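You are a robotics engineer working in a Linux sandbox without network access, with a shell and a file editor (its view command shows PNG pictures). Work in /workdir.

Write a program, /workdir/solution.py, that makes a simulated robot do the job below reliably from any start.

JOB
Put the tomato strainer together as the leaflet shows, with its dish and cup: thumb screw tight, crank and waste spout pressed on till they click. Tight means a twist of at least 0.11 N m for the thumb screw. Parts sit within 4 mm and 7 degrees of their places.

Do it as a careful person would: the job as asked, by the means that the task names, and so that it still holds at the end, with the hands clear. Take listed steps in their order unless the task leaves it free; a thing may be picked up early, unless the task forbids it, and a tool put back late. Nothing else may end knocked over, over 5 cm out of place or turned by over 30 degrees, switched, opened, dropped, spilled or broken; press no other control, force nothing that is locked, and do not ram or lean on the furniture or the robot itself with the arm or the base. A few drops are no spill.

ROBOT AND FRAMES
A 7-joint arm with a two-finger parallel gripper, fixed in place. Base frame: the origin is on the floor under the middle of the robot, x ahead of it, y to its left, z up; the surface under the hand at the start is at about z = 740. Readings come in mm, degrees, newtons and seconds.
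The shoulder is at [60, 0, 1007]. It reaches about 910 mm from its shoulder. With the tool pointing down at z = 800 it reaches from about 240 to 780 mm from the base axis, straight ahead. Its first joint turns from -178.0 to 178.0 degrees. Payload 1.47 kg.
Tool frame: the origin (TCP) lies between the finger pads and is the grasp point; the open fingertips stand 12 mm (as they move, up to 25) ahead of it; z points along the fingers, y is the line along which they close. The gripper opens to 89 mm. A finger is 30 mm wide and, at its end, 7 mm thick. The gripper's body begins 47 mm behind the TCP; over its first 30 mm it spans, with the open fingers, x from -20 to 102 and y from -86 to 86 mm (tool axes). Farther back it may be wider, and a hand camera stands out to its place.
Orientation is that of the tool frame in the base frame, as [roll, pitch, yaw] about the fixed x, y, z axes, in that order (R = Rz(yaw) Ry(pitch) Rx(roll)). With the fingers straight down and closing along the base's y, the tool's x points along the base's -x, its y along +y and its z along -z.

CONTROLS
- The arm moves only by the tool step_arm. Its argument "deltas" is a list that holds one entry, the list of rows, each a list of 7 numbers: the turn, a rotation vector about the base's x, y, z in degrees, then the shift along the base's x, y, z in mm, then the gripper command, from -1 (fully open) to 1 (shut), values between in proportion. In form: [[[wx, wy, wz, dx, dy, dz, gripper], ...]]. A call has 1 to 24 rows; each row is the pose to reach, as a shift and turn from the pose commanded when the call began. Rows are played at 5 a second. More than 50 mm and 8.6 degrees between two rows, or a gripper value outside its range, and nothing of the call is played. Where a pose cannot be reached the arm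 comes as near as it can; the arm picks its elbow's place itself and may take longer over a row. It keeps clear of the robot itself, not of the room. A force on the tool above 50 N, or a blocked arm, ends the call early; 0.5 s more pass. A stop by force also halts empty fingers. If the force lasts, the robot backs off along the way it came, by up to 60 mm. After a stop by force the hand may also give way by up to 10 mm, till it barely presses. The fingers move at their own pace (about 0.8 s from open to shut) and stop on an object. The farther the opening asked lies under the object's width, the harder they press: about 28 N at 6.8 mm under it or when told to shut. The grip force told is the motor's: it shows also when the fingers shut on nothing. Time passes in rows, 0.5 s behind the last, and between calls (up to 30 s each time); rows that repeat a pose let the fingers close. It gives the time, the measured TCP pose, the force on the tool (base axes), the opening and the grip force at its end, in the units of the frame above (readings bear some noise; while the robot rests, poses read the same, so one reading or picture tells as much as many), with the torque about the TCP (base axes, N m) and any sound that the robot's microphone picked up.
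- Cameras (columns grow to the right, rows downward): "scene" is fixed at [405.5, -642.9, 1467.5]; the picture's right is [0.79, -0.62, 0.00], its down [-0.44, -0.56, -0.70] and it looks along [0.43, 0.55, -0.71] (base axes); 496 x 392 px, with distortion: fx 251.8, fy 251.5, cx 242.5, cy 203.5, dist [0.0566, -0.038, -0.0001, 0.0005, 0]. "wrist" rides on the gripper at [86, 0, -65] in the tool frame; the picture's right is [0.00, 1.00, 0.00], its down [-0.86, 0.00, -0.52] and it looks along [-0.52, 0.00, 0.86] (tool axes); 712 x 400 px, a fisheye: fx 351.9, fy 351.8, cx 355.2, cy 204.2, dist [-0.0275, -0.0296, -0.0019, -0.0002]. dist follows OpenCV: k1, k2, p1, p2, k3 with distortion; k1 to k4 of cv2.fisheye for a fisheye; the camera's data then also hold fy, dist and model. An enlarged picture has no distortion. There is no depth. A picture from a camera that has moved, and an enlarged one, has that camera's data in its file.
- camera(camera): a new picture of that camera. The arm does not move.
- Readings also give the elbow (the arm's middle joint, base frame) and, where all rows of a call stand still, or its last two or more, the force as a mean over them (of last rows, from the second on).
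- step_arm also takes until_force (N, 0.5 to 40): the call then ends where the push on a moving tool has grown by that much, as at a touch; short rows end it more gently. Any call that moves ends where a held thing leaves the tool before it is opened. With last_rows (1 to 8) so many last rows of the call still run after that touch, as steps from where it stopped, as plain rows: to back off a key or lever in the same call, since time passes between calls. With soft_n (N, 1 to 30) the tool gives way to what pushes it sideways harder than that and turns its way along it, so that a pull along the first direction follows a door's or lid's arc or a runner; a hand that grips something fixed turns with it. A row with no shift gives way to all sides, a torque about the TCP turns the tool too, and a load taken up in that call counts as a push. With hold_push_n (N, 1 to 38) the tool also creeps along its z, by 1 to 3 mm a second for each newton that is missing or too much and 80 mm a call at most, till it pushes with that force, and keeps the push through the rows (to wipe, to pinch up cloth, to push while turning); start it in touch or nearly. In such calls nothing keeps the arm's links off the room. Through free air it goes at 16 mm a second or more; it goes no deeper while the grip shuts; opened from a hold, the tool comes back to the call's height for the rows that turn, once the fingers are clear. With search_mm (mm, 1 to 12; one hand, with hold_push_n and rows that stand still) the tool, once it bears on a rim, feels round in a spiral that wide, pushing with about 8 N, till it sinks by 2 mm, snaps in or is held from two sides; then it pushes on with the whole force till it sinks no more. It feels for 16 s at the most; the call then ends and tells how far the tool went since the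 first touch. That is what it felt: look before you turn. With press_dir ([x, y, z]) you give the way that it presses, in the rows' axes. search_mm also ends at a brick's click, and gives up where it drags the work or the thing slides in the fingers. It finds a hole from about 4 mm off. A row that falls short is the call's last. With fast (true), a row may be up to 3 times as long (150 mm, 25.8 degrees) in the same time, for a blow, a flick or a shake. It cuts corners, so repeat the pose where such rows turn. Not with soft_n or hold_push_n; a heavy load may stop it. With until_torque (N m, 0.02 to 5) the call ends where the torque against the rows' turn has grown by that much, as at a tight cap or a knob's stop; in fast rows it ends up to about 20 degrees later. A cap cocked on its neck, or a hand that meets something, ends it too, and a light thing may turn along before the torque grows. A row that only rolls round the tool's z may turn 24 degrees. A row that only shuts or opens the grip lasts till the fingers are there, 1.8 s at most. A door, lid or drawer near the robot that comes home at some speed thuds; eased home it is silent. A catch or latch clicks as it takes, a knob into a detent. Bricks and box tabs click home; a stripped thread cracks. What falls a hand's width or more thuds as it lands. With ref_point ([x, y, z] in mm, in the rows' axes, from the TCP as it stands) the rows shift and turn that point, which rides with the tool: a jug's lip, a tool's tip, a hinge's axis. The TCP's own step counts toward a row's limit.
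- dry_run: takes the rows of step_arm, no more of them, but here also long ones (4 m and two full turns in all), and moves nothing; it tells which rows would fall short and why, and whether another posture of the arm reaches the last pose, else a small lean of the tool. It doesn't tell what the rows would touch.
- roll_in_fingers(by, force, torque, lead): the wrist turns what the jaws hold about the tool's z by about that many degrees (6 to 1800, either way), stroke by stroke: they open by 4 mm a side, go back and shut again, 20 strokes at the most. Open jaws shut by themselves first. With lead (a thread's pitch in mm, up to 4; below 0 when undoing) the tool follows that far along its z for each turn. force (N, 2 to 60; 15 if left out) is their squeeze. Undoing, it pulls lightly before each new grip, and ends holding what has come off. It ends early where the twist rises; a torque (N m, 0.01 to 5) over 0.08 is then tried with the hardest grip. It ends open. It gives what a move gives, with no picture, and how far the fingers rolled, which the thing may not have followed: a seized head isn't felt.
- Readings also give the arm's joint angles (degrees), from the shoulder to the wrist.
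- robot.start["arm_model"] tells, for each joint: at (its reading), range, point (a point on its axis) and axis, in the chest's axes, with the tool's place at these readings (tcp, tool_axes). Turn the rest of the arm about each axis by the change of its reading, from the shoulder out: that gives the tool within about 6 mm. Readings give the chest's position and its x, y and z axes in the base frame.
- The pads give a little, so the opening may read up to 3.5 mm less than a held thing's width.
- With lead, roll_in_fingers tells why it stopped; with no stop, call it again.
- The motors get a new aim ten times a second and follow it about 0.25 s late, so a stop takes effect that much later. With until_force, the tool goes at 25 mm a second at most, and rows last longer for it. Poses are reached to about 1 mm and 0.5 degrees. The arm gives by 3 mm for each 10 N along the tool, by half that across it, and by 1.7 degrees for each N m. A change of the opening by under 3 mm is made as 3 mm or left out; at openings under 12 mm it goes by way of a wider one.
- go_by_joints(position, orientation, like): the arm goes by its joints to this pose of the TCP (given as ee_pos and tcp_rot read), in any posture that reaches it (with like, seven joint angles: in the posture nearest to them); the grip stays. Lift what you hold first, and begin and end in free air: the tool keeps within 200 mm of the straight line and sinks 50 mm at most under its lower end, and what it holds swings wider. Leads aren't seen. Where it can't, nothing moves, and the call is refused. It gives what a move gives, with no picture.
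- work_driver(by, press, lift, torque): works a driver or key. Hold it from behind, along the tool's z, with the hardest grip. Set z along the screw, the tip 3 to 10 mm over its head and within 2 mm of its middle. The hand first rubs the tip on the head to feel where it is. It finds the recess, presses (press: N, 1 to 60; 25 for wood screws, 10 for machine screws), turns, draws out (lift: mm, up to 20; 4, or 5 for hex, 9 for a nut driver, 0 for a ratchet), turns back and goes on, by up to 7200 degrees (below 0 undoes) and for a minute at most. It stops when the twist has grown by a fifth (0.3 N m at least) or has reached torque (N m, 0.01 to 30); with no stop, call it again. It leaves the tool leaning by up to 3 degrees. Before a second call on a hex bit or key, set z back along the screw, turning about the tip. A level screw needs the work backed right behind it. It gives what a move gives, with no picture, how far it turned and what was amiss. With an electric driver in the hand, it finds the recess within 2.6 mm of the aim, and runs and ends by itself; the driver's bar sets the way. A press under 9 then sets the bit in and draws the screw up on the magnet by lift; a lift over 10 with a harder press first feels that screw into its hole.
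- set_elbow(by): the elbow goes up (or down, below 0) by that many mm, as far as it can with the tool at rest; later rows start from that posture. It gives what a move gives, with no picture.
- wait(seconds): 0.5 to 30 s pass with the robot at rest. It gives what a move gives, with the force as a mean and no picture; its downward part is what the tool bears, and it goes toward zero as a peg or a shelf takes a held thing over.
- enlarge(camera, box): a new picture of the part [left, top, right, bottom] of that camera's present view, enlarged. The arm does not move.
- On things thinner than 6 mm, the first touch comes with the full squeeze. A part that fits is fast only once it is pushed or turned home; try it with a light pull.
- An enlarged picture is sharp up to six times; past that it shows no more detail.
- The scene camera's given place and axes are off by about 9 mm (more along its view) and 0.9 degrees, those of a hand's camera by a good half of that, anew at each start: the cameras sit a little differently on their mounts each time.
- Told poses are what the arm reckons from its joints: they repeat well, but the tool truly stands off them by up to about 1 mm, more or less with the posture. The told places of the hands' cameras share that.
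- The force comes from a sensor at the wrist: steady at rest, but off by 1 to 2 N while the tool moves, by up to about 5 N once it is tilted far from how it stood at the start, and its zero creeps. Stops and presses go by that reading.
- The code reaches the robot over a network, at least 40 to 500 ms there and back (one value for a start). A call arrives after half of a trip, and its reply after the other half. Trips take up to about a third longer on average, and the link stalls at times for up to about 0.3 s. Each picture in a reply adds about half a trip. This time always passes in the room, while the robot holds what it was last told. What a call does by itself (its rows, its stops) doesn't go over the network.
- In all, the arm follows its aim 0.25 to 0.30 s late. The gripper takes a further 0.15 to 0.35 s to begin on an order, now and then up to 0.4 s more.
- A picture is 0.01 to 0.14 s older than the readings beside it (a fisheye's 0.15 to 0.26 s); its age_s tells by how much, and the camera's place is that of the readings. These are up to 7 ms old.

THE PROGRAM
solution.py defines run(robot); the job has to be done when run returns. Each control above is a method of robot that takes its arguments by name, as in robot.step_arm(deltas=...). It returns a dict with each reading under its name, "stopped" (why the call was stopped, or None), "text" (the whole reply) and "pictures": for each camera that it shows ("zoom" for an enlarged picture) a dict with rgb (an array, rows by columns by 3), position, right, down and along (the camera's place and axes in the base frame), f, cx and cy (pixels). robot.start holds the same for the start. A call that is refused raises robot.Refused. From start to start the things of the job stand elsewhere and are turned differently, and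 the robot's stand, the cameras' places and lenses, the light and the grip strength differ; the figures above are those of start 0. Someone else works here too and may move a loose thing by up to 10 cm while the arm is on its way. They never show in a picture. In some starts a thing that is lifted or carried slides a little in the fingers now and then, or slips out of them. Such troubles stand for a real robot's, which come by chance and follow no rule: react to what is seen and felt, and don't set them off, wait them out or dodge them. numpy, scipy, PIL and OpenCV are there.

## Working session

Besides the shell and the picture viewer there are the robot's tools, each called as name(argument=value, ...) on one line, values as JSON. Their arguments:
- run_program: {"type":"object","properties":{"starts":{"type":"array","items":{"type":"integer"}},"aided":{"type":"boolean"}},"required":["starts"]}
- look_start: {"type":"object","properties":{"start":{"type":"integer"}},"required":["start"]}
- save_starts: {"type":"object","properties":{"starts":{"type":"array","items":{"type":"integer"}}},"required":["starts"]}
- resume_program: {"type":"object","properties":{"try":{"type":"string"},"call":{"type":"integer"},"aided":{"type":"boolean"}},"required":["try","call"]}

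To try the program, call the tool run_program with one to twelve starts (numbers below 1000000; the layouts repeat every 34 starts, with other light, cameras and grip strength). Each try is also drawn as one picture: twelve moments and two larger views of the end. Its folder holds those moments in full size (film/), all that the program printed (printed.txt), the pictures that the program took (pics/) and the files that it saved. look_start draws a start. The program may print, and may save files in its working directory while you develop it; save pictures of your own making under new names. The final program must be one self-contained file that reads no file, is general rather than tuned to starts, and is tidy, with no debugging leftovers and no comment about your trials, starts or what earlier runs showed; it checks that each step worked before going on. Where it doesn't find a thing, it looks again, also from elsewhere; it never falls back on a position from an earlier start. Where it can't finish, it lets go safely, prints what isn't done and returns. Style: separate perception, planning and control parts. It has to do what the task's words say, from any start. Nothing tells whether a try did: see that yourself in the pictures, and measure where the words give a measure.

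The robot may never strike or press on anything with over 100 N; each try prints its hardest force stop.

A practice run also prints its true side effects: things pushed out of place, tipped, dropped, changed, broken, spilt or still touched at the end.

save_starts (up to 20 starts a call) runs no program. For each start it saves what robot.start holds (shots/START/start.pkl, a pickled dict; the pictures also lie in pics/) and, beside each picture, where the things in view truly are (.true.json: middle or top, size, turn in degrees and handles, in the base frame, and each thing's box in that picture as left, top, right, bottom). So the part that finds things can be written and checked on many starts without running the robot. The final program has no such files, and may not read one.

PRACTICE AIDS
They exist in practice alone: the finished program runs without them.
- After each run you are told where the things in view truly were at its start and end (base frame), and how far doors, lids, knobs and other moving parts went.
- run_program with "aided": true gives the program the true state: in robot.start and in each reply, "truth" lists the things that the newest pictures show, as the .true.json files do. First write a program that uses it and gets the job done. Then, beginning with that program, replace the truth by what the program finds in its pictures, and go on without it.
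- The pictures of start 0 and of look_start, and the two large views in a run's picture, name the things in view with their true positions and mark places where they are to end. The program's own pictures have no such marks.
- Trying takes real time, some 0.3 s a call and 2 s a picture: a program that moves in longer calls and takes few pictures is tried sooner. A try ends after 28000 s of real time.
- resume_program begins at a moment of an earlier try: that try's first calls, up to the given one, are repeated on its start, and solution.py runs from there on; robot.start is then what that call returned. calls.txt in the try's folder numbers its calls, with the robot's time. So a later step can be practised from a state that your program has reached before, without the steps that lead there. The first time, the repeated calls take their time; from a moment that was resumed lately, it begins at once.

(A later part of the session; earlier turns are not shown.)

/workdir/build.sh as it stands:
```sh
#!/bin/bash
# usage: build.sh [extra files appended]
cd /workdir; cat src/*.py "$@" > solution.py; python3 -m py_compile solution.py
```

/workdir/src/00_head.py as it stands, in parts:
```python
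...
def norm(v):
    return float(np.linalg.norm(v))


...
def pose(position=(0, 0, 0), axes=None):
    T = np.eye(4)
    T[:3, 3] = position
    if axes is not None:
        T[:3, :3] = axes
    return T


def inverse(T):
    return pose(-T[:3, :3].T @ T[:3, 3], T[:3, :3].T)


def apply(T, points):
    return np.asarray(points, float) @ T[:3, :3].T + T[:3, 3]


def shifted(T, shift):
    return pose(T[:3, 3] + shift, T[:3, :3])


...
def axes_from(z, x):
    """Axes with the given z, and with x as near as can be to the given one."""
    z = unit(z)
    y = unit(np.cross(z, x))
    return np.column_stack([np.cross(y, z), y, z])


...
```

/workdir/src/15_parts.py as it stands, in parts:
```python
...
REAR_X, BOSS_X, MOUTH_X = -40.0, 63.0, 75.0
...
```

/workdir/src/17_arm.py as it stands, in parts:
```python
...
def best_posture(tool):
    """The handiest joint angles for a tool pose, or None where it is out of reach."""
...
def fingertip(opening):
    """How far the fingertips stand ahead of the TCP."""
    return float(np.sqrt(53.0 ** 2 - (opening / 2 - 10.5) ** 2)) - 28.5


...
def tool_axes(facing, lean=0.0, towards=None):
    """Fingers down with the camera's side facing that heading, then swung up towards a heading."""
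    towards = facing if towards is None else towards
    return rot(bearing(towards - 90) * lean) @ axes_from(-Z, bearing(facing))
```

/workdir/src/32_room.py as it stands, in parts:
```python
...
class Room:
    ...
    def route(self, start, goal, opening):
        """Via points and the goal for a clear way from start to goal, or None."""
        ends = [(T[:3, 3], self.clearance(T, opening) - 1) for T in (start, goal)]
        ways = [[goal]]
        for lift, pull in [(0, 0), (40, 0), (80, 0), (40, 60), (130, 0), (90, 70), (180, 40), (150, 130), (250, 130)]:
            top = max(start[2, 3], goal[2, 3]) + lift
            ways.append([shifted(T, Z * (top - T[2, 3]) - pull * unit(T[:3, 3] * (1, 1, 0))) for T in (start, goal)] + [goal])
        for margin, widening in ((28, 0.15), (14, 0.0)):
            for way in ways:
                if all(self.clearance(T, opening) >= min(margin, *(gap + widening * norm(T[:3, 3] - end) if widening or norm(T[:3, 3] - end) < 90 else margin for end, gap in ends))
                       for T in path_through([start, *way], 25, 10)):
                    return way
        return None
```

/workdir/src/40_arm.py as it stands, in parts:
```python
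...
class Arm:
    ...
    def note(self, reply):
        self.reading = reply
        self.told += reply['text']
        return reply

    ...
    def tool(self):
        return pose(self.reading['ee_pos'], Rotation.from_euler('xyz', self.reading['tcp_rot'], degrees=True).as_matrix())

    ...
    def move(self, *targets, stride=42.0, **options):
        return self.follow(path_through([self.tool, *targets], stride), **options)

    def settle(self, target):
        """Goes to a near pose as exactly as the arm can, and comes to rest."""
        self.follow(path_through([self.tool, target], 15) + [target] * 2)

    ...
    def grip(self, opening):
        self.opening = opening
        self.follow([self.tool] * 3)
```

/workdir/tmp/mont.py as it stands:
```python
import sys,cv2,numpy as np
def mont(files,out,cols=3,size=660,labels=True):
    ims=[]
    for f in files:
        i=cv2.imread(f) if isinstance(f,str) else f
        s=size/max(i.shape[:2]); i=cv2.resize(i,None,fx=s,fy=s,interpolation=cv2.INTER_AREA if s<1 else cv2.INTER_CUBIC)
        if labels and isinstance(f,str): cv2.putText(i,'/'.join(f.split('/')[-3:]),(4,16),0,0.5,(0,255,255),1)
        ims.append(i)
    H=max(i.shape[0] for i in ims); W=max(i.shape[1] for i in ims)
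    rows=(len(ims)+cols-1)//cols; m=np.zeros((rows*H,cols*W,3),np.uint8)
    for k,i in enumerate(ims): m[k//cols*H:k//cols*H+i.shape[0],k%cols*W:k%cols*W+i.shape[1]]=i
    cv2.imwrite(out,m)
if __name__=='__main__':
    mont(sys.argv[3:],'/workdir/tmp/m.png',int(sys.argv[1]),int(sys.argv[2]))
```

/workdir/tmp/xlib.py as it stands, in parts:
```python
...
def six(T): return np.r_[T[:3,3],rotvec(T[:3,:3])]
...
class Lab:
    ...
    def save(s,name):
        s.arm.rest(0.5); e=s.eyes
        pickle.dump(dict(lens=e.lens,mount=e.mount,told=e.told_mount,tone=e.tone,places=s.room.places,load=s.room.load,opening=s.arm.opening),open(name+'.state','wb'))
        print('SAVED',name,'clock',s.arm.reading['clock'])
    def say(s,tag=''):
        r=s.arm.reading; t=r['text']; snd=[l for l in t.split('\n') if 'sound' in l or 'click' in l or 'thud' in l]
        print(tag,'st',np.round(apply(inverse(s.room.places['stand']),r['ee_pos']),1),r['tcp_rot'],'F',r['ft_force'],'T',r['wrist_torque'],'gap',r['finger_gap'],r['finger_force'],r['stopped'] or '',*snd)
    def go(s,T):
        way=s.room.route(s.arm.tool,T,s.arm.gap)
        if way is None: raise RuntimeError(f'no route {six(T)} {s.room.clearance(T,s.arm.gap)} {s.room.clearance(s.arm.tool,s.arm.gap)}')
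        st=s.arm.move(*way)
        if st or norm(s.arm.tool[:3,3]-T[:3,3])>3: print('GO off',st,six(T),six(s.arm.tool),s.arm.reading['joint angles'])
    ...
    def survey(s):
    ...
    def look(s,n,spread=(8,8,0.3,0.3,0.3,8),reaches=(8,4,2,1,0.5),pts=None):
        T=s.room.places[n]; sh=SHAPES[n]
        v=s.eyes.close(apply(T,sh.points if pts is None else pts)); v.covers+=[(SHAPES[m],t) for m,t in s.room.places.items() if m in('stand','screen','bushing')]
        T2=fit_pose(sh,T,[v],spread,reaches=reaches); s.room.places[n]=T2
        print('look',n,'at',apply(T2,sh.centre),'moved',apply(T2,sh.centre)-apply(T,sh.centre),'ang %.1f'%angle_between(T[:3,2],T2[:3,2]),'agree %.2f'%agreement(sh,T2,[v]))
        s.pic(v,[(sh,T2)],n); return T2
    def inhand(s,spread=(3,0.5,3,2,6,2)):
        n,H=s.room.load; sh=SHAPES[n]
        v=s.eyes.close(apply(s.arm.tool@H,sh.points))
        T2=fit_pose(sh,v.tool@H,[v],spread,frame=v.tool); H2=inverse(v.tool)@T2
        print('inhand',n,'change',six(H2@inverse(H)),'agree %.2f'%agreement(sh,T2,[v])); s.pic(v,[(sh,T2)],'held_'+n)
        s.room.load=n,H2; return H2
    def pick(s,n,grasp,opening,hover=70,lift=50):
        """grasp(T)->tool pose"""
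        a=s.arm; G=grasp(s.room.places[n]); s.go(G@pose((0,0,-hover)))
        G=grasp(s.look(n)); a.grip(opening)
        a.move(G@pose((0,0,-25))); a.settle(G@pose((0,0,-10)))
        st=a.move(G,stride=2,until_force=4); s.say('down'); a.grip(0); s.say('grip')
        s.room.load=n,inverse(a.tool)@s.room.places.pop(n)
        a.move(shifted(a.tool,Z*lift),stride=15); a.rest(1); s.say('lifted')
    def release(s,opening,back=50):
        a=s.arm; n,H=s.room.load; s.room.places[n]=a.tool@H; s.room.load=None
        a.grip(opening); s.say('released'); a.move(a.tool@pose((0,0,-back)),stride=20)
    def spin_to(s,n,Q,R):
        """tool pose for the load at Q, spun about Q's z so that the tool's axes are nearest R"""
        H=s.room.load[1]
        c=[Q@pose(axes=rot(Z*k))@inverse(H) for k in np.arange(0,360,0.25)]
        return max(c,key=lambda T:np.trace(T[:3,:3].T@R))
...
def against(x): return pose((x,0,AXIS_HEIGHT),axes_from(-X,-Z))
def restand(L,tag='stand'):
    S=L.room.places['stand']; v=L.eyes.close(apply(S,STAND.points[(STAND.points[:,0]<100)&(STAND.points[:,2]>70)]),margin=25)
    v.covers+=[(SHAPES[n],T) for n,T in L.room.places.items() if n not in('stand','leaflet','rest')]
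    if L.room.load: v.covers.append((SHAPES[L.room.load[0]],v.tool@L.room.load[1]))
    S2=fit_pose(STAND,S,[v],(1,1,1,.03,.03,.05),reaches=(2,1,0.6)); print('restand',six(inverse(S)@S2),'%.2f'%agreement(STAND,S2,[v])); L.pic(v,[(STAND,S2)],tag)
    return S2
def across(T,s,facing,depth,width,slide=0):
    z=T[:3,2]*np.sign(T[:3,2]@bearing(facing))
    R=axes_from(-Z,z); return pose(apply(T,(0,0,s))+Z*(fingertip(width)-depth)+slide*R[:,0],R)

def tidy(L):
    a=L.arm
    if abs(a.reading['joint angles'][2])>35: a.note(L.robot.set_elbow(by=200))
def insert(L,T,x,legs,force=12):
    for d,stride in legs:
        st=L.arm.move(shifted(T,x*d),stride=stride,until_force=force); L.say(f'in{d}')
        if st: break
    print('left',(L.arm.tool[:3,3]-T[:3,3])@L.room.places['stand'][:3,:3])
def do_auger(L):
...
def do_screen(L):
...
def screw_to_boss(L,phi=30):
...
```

```bash
cd /workdir; python3 tmp/mont.py 3 500 runs/016_start0/o*.png
```

```text
(no output)
```

```bash
cd /workdir; python3 - <<'E'
p='/workdir/src/32_room.py'; s=open(p).read()
s=s.replace("""        ways = [[goal]]
""","""        if best_posture(goal) is None:
            return None
        ends = [(end, max(gap, -5)) for end, gap in ends]
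        ways = [[goal]]
""")
open(p,'w').write(s)
E
cat >> tmp/xlib.py <<'E'
def tighten(L):
    a=L.arm; P=L.room.places; T=P['screw']
    G=pose(apply(T,(0,0,27))+Z*fingertip(24),tool_axes(-90)); L.go(shifted(G,Z*45)); tidy(L); T=L.look('screw',spread=(1,1,2,3,3,1))
    S=P['stand']; c=apply(S,(BOSS_X,0,0)); G=pose((c[0],c[1],apply(T,(0,0,27))[2]+fingertip(24)),tool_axes(-90)); a.grip(40)
    a.move(shifted(G,Z*15)); a.settle(G); L.say('at screw'); L.save('at_screw')
    for k in range(4):
        r=a.note(L.robot.roll_in_fingers(by=720,force=15,torque=0.2,lead=1.0)); L.say('rolled'); print(r['clock'],[l for l in r['text'].split('\n') if not l.startswith(('clock','ee_','tcp','ft_','wrist','finger_','joint','elbow','chest'))],[k for k in r if k not in('truth',)] if k==0 else '',[t for t in r.get('truth',[]) if 'screw' in t['name']])
        if r['stopped'] or 'twist' in r['text']: break
    a.opening=a.gap; a.move(shifted(a.tool,Z*45)); L.look('screw',spread=(1,1,6,3,3,1)); print('in stand',six(inverse(S)@P['screw'])); L.save('tight')
def do_bushing(L):
    a=L.arm; P=L.room.places; S=P['stand']; x=-S[:3,0]
    a.grip(60); L.pick('bushing',lambda T:across(T,27.5,90,4.5,32),50); H=L.inhand()
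    T=L.spin_to('bushing',S@against(-31),tool_axes(90))
    L.go(shifted(T,x*52+Z*45)); tidy(L); S2=restand(L); H=L.inhand(); T=L.spin_to('bushing',S2@against(-31),tool_axes(90))
    a.move(shifted(T,x*52)); a.settle(shifted(T,x*46)); L.say('front')
    insert(L,T,x,((34,1.5),(12,3),(-5,1)),force=8); L.inhand()
    L.release(46); L.look('bushing',spread=(1,3,1,1,1,1)); print('in stand',six(inverse(S2)@P['bushing'])); L.save('bushing')
def do_crank(L):
    a=L.arm; P=L.room.places; S=P['stand']; x=-S[:3,0]
    def g(T): return pose(apply(T,(31,0,21.5))+Z*(fingertip(6)-8),axes_from(-Z,T[:3,0]))
    L.pick('crank',g,24); H=L.inhand()
    T=L.spin_to('crank',S@against(-54),tool_axes(0))
    L.go(shifted(T,x*32+Z*45)); tidy(L); S2=restand(L); H=L.inhand(); T=L.spin_to('crank',S2@against(-54),tool_axes(0))
    a.move(shifted(T,x*30)); a.settle(shifted(T,x*24)); L.say('front'); L.save('crank_front')
    for d in (14,8,4,2,0,-2,-4,-6,-8):
        a.told=''; st=a.move(shifted(T,x*d),stride=1,until_force=15); L.say(f'in{d}')
        if 'click' in a.told or norm(a.force)>30: break
    print('left',(L.arm.tool[:3,3]-T[:3,3])@S[:3,:3])
E
cat > tmp/x6.py <<'E'
def run(robot):
    L=Lab(robot); L.survey(); do_auger(L); do_screen(L); screw_to_boss(L); tighten(L); do_bushing(L); do_crank(L)
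E
./build.sh tmp/xlib.py tmp/x6.py
```

```text
(no output)
```

run_program(starts=[4,1], aided=true)

```text
start 4: the program crashed; ended at 171 s after 99 calls; force stops 0; side effects: strainer screw is still touched; picture: runs/017_start4/film.png
truly, at the start (base frame, mm): pulp dish middle [590.0, -169.0, 761.0], turned 41.0 degrees; skins cup middle [770.0, 188.0, 766.0], turned -144.0 degrees; strainer auger middle [453.0, 62.0, 787.0], turned -89.0 degrees; strainer screen middle [458.0, -152.0, 786.0], turned -89.0 degrees; shaft bushing middle [450.0, 220.0, 786.0], turned -89.0 degrees; strainer hopper middle [752.0, 476.0, 784.0], turned -121.0 degrees; strainer plunger middle [451.0, 639.0, 804.0], turned -140.0 degrees; thumb screw middle [583.0, 385.0, 752.0], turned 13.0 degrees; strainer crank middle [463.0, 337.0, 751.0], turned 166.0 degrees; waste spout middle [461.0, -277.0, 786.0], turned -115.0 degrees; drying rest middle [456.0, -34.0, 763.0], turned -89.0 degrees
truly, at the end (base frame, mm): pulp dish middle [590.0, -169.0, 761.0], turned 41.0 degrees; skins cup middle [770.0, 188.0, 766.0], turned -144.0 degrees; strainer auger middle [620.0, 179.0, 844.0], turned -178.0 degrees; strainer screen middle [620.0, 114.0, 843.0], turned 85.0 degrees; strainer hopper middle [752.0, 476.0, 784.0], turned -121.0 degrees; strainer plunger middle [451.0, 639.0, 804.0], turned -140.0 degrees; thumb screw middle [584.0, 385.0, 802.0], turned 18.0 degrees; strainer crank middle [463.0, 337.0, 751.0], turned 166.0 degrees; waste spout middle [462.0, -277.0, 786.0], turned -15.0 degrees; peg block middle [450.0, 522.0, 752.0], turned -90.0 degrees; drying rest middle [456.0, -34.0, 763.0], turned -89.0 degrees
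 0.03] agree 0.84
front st [227.    1.  118.7] [-179.8, 0.2, -90.3] F [-0.8, -0.1, -0.7] T [0.0, -0.12, 0.0] gap 38.1 25.9 
in60 st [172.3   0.5 118.6] [179.7, 0.1, -90.2] F [-0.4, -0.1, -1.1] T [-0.01, -0.05, 0.01] gap 38.1 26.4 
in32 st [143.8  -0.5 118.5] [-179.8, 0.1, -90.3] F [0.0, 0.1, -0.8] T [-0.03, 0.01, 0.01] gap 38.1 25.9 
in15 st [127.3   0.4 118.7] [-179.8, 0.2, -90.2] F [-1.2, 0.0, 0.0] T [0.0, -0.04, 0.04] gap 38.1 25.3 
in-5 st [112.1   0.1 118.4] [179.8, 0.0, -90.3] F [-0.2, -6.1, 0.4] T [-0.08, 0.0, 0.14] gap 38.1 25.4 
left [ 0.06 -0.03 -0.04]
inhand screen change [-0.06  0.    0.55 -0.02  0.06 -0.07] agree 0.82
released st [112.1  -0.  118.3] [179.8, 0.0, -90.3] F [0.1, 0.2, 0.3] T [-0.03, 0.02, 0.0] gap 56.1 0.1 
look screen at [620.28 113.36 843.8 ] moved [-0.01 -0.78 -0.53] ang 2.3 agree 0.85
SAVED screen clock 149.9
screw dir [-0.96 -0.3   0.  ]
look screw at [583.74 384.9  752.49] moved [-1.34 -0.9   0.49] ang 4.7 agree 0.92
down st [-162.3  -51.4   31.3] [180.0, -30.0, 12.5] F [-1.5, -0.4, -0.5] T [0.03, -0.21, 0.01] gap 44.1 0.0 
grip st [-162.3  -51.5   31.4] [180.0, -30.0, 12.5] F [-1.5, -0.3, -0.1] T [0.01, -0.19, 0.01] gap 24.9 26.2 
lifted st [-162.2  -51.3   80.6] [180.0, -30.0, 12.5] F [-1.1, -0.1, -0.3] T [-0.01, -0.14, 0.0] gap 24.9 25.5 
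inhand screw change [ 0.3   0.04 -0.44 -0.35  0.83  0.23] agree 0.87
Traceback (most recent call last):
  File "solution.py", line 1176, in run
    L=Lab(robot); L.survey(); do_auger(L); do_screen(L); screw_to_boss(L); tighten(L); do_bushing(L); do_crank(L)
                                                         ~~~~~~~~~~~~~^^^
  File "solution.py", line 1143, in screw_to_boss
    L.go(shifted(T,Z*50)); tidy(L); print(a.reading['joint angles']); a.settle(shifted(T,Z*50)); S2=restand(L); H=L.inhand(); home=S2@pose((BOSS_X,0,BOSS_TOP)); T=L.spin_to('screw',home,R)
    ~~~~^^^^^^^^^^^^^^^^^
  File "solution.py", line 1030, in go
    if way is None: raise RuntimeError(f'no route {six(T)} {s.room.clearance(T,s.arm.gap)} {s.room.clearance(s.arm.tool,s.arm.gap)}')
                    ^^^^^^^^^^^^^^^^^^^^^^^^^^^^^^^^^^^^^^^^^^^^^^^^^^^^^^^^^^^^^^^^^^^^^^^^^^^^^^^^^^^^^^^^^^^^^^^^^^^^^^^^^^^^^^^^^
RuntimeError: no route [ 638.68  155.85  969.29 -154.91    0.8    90.33] -40.0 40.0

start 1: the program crashed; ended at 173 s after 99 calls; force stops 0; side effects: strainer screw is still touched; picture: runs/017_start1/film.png
truly, at the start (base frame, mm): pulp dish middle [576.0, -297.0, 761.0], turned 93.0 degrees; skins cup middle [706.0, -237.0, 766.0], turned 78.0 degrees; strainer auger middle [468.0, 41.0, 787.0], turned -91.0 degrees; strainer screen middle [464.0, -172.0, 786.0], turned -91.0 degrees; shaft bushing middle [470.0, 199.0, 786.0], turned -91.0 degrees; strainer hopper middle [847.0, 288.0, 784.0], turned -150.0 degrees; strainer plunger middle [650.0, 327.0, 804.0], turned -28.0 degrees; thumb screw middle [530.0, 590.0, 752.0], turned 23.0 degrees; strainer crank middle [487.0, 284.0, 751.0], turned -175.0 degrees; waste spout middle [462.0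, -297.0, 786.0], turned -117.0 degrees; drying rest middle [466.0, -55.0, 763.0], turned -91.0 degrees
truly, at the end (base frame, mm): strainer screen middle [671.0, 64.0, 843.0], turned 85.0 degrees; shaft bushing middle [470.0, 199.0, 786.0], turned -45.0 degrees; strainer hopper middle [847.0, 288.0, 784.0], turned -150.0 degrees; strainer plunger middle [650.0, 327.0, 804.0], turned -28.0 degrees; thumb screw middle [530.0, 591.0, 802.0], turned -66.0 degrees; strainer crank middle [487.0, 284.0, 751.0], turned -175.0 degrees; peg block middle [500.0, 472.0, 752.0], turned -90.0 degrees
1 -0.02  0.02  0.02] agree 0.87
front st [227.5   0.6 117.7] [-179.8, 0.0, -89.5] F [0.0, -0.1, -1.0] T [0.0, 0.0, 0.0] gap 38.0 27.0 
in60 st [171.7  -0.3 118.6] [-179.8, 0.0, -89.9] F [0.0, -0.1, -1.1] T [-0.02, 0.0, 0.0] gap 38.0 26.5 
in32 st [144.4   0.  117.7] [179.9, 0.3, -89.9] F [-0.1, 0.1, -0.9] T [-0.04, -0.02, 0.0] gap 38.0 26.8 
in15 st [126.8   0.7 118.4] [179.8, -0.3, -89.4] F [-0.9, -0.4, -0.4] T [0.03, 0.0, 0.04] gap 38.0 26.4 
in-5 st [112.1   0.6 118.3] [179.8, -0.2, -89.7] F [-2.4, -5.2, 1.1] T [-0.1, 0.06, 0.1] gap 38.0 26.2 
left [-0.06  0.43  0.19]
inhand screen change [ 0.04 -0.    0.08  0.02 -0.36 -0.05] agree 0.78
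released st [112.1   0.6 118.3] [179.9, -0.2, -89.7] F [0.1, -0.2, -0.2] T [0.03, 0.01, 0.0] gap 55.9 0.0 
look screen at [670.68  63.94 843.09] moved [ 0.13 -0.86 -1.43] ang 2.2 agree 0.84
SAVED screen clock 152.1
screw dir [-0.93 -0.36  0.  ]
look screw at [530.04 590.45 752.34] moved [-1.09 -1.84  0.34] ang 1.1 agree 0.94
down st [-414.8 -153.5   30.3] [179.7, -30.1, 22.9] F [0.1, -0.1, 0.1] T [0.01, 0.02, 0.02] gap 44.1 0.0 
grip st [-414.9 -153.5   30.5] [179.7, -30.1, 22.9] F [-0.1, 0.0, 0.1] T [0.0, 0.0, 0.01] gap 24.7 26.5 
lifted st [-415.3 -153.5   80.3] [179.7, -30.1, 22.9] F [0.1, -0.1, -0.4] T [0.02, 0.0, 0.01] gap 24.7 27.3 
inhand screw change [ 0.07  0.04 -0.1  -0.41  0.66  0.33] agree 0.88
Traceback (most recent call last):
  File "solution.py", line 1176, in run
    L=Lab(robot); L.survey(); do_auger(L); do_screen(L); screw_to_boss(L); tighten(L); do_bushing(L); do_crank(L)
                                                         ~~~~~~~~~~~~~^^^
  File "solution.py", line 1143, in screw_to_boss
    L.go(shifted(T,Z*50)); tidy(L); print(a.reading['joint angles']); a.settle(shifted(T,Z*50)); S2=restand(L); H=L.inhand(); home=S2@pose((BOSS_X,0,BOSS_TOP)); T=L.spin_to('screw',home,R)
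    ~~~~^^^^^^^^^^^^^^^^^
  File "solution.py", line 1030, in go
    if way is None: raise RuntimeError(f'no route {six(T)} {s.room.clearance(T,s.arm.gap)} {s.room.clearance(s.arm.tool,s.arm.gap)}')
                    ^^^^^^^^^^^^^^^^^^^^^^^^^^^^^^^^^^^^^^^^^^^^^^^^^^^^^^^^^^^^^^^^^^^^^^^^^^^^^^^^^^^^^^^^^^^^^^^^^^^^^^^^^^^^^^^^^
RuntimeError: no route [ 688.25  106.23  968.72 -154.58    1.01   89.78] -40.0 40.0
```

```bash
cd /workdir; grep -n "SAVED screen" -A60 runs/017_start4/printed.txt | cut -c1-420
```

```text
33:SAVED screen clock 149.9
34-screw dir [-0.96 -0.3   0.  ]
35-look screw at [583.74 384.9  752.49] moved [-1.34 -0.9   0.49] ang 4.7 agree 0.92
36-down st [-162.3  -51.4   31.3] [180.0, -30.0, 12.5] F [-1.5, -0.4, -0.5] T [0.03, -0.21, 0.01] gap 44.1 0.0 
37-grip st [-162.3  -51.5   31.4] [180.0, -30.0, 12.5] F [-1.5, -0.3, -0.1] T [0.01, -0.19, 0.01] gap 24.9 26.2 
38-lifted st [-162.2  -51.3   80.6] [180.0, -30.0, 12.5] F [-1.1, -0.1, -0.3] T [-0.01, -0.14, 0.0] gap 24.9 25.5 
39-inhand screw change [ 0.3   0.04 -0.44 -0.35  0.83  0.23] agree 0.87
40-Traceback (most recent call last):
41-  File "<frozen runpy>", line 203, in _run_module_as_main
42-  File "<frozen runpy>", line 88, in _run_code
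45-  File "solution.py", line 1176, in run
46-    L=Lab(robot); L.survey(); do_auger(L); do_screen(L); screw_to_boss(L); tighten(L); do_bushing(L); do_crank(L)
47-                                                         ~~~~~~~~~~~~~^^^
48-  File "solution.py", line 1143, in screw_to_boss
49-    L.go(shifted(T,Z*50)); tidy(L); print(a.reading['joint angles']); a.settle(shifted(T,Z*50)); S2=restand(L); H=L.inhand(); home=S2@pose((BOSS_X,0,BOSS_TOP)); T=L.spin_to('screw',home,R)
50-    ~~~~^^^^^^^^^^^^^^^^^
51-  File "solution.py", line 1030, in go
52-    if way is None: raise RuntimeError(f'no route {six(T)} {s.room.clearance(T,s.arm.gap)} {s.room.clearance(s.arm.tool,s.arm.gap)}')
53-                    ^^^^^^^^^^^^^^^^^^^^^^^^^^^^^^^^^^^^^^^^^^^^^^^^^^^^^^^^^^^^^^^^^^^^^^^^^^^^^^^^^^^^^^^^^^^^^^^^^^^^^^^^^^^^^^^^^
54-RuntimeError: no route [ 638.68  155.85  969.29 -154.91    0.8    90.33] -40.0 40.0
```

```bash
cd /workdir; grep -n "" runs/017_start4/log.txt | sed -n '42,47p;64,72p' | sed 's/joint angles.*elbow: \[[^]]*\]//' | cut -c1-400
```

```text
42:clock: 99.9 | ee_pos: [620.0, 124.2, 908.1] | tcp_rot: [179.8, 0.4, -90.2] | ft_force: [-0.8, 0.3, -0.4] | mean force: [-0.58, -0.01, -0.25] | wrist_torque: [-0.05, -0.11, -0.01] | finger_gap: 45.9 | finger_force: 0.0 |  
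43:clock: 102.4 | ee_pos: [457.9, -158.6, 870.2] | tcp_rot: [180.0, 0.0, -90.1] | ft_force: [-0.2, -0.1, 0.0] | wrist_torque: [0.0, -0.04, -0.02] | finger_gap: 45.9 | finger_force: 0.0 |  | joints allow a turn about the tool's z of: [100.0, -240.0] , 1.0]]
44:clock: 103.5 | ee_pos: [458.6, -158.6, 870.4] | tcp_rot: [-180.0, -0.1, -90.2] | ft_force: [-0.5, -0.2, 0.0] | mean force: [-0.34, -0.12, 0.0] | wrist_torque: [0.03, -0.08, 0.0] | finger_gap: 45.9 | finger_force: 0.0 |  
45:clock: 105.7 | ee_pos: [458.6, -158.6, 870.5] | tcp_rot: [-180.0, -0.1, -90.2] | ft_force: [-0.5, 0.1, -0.1] | mean force: [-0.36, -0.15, -0.01] | wrist_torque: [0.0, -0.07, 0.0] | finger_gap: 62.1 | finger_force: 0.0 |  | joints allow a turn about the tool's z of: [100.0, -240.0] 
46:clock: 106.9 | ee_pos: [458.3, -158.6, 824.8] | tcp_rot: [179.8, 0.0, -88.7] | ft_force: [-0.5, -0.1, 0.3] | wrist_torque: [0.01, -0.08, 0.0] | finger_gap: 62.1 | finger_force: 0.0 |  | joints allow a turn about the tool's z of: [110.0, -280.0] 
47:clock: 108.2 | ee_pos: [458.7, -158.8, 809.6] | tcp_rot: [-179.7, 0.0, -88.7] | ft_force: [-0.8, -0.2, 0.0] | mean force: [-0.48, -0.24, -0.33] | wrist_torque: [0.03, -0.12, 0.0] | finger_gap: 62.1 | finger_force: 0.1 |  | joints allow a turn about the tool's z of: [110.0, -250.0] 
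64:clock: 147.1 | ee_pos: [620.2, 112.6, 908.1] | tcp_rot: [179.9, 0.5, -90.3] | ft_force: [0.4, 0.3, -0.5] | wrist_torque: [-0.04, 0.06, 0.0] | finger_gap: 56.1 | finger_force: 0.0 |  | joints allow a turn about the tool's z of: [70.0, -310.0] , 1.0]]
65:clock: 148.3 | ee_pos: [619.9, 112.6, 908.5] | tcp_rot: [179.8, 0.5, -90.3] | ft_force: [0.0, 0.2, 0.2] | mean force: [0.03, 0.02, 0.06] | wrist_torque: [-0.03, 0.0, 0.01] | finger_gap: 56.1 | finger_force: 0.0 |  
66:clock: 149.9 | ee_pos: [619.9, 112.6, 908.5] | tcp_rot: [179.8, 0.5, -90.3] | ft_force: [0.3, 0.0, 0.0] | mean force: [0.03, 0.03, 0.05] | wrist_torque: [0.01, 0.04, 0.01] | finger_gap: 56.1 | finger_force: 0.1 |  
67:clock: 150.9 | ee_pos: [619.5, 112.3, 947.8] | tcp_rot: [179.8, 0.5, -90.3] | ft_force: [0.3, 0.0, -0.1] | wrist_torque: [0.0, 0.05, 0.0] | finger_gap: 56.1 | finger_force: 0.1 |  | joints allow a turn about the tool's z of: [70.0, -310.0] , 1.0]]
68:clock: 156.0 | ee_pos: [538.1, 371.5, 831.3] | tcp_rot: [180.0, -30.1, 17.0] | ft_force: [-0.9, 0.1, -0.1] | wrist_torque: [-0.04, -0.11, -0.01] | finger_gap: 56.1 | finger_force: 0.0 |  | joints allow a turn about the tool's z of: [200.0, -250.0] 
69:clock: 157.2 | ee_pos: [538.0, 371.4, 831.7] | tcp_rot: [-179.9, -30.1, 17.0] | ft_force: [-0.9, 0.1, 0.0] | mean force: [-1.07, 0.13, -0.09] | wrist_torque: [-0.04, -0.1, -0.01] | finger_gap: 56.1 | finger_force: 0.0 |  
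70:clock: 159.6 | ee_pos: [538.1, 371.4, 831.7] | tcp_rot: [-179.9, -30.1, 17.0] | ft_force: [-1.2, 0.1, 0.0] | mean force: [-1.06, 0.18, -0.07] | wrist_torque: [-0.03, -0.13, -0.01] | finger_gap: 44.1 | finger_force: 0.1 |  | joints allow a turn about the tool's z of: [200.0, -250.0] 
71:clock: 160.8 | ee_pos: [556.1, 378.4, 792.6] | tcp_rot: [180.0, -30.0, 12.5] | ft_force: [-1.0, 0.1, -0.6] | wrist_torque: [-0.03, -0.13, -0.02] | finger_gap: 44.1 | finger_force: 0.0 |  | joints allow a turn about the tool's z of: [190.0, -260.0] 
72:clock: 162.4 | ee_pos: [564.5, 380.6, 779.5] | tcp_rot: [180.0, -30.0, 12.5] | ft_force: [-1.0, -0.4, -0.2] | mean force: [-0.95, -0.25, -0.2] | wrist_torque: [0.03, -0.12, 0.03] | finger_gap: 44.1 | finger_force: 0.0 |  | joints allow a turn about the tool's z of: [190.0, -260.0] 
```

```bash
cd /workdir && cat build.sh && wc -l src/*.py tmp/*.py && ls runs | tail -20
```

```text
#!/bin/bash
# usage: build.sh [extra files appended]
cd /workdir; cat src/*.py "$@" > solution.py; python3 -m py_compile solution.py
   96 src/00_head.py
  209 src/10_shapes.py
   76 src/15_parts.py
  108 src/17_arm.py
  174 src/20_view.py
  133 src/25_find.py
   24 src/30_paths.py
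   68 src/32_room.py
   62 src/40_arm.py
   42 src/45_eyes.py
    9 tmp/a.py
   17 tmp/c1.py
   19 tmp/c2.py
   37 tmp/cal0.py
   21 tmp/dev.py
   22 tmp/f1.py
   50 tmp/kin.py
   57 tmp/lib0.py
  128 tmp/lib1.py
   14 tmp/mont.py
   29 tmp/rect.py
   44 tmp/shapefit.py
    7 tmp/v1.py
   24 tmp/x1.py
   19 tmp/x2.py
    2 tmp/x3.py
   19 tmp/x4.py
    2 tmp/x5.py
    2 tmp/x6.py
  182 tmp/xlib.py
 1696 total
009_start2
009_start3
009_start4
009_start5
009_start6
009_start7
009_start8
009_start9
010_start0
011_start0
011_start2
011_start3
011_start7
012_start0
013_start0
014_start0
015_start0
016_start0
017_start1
017_start4
```

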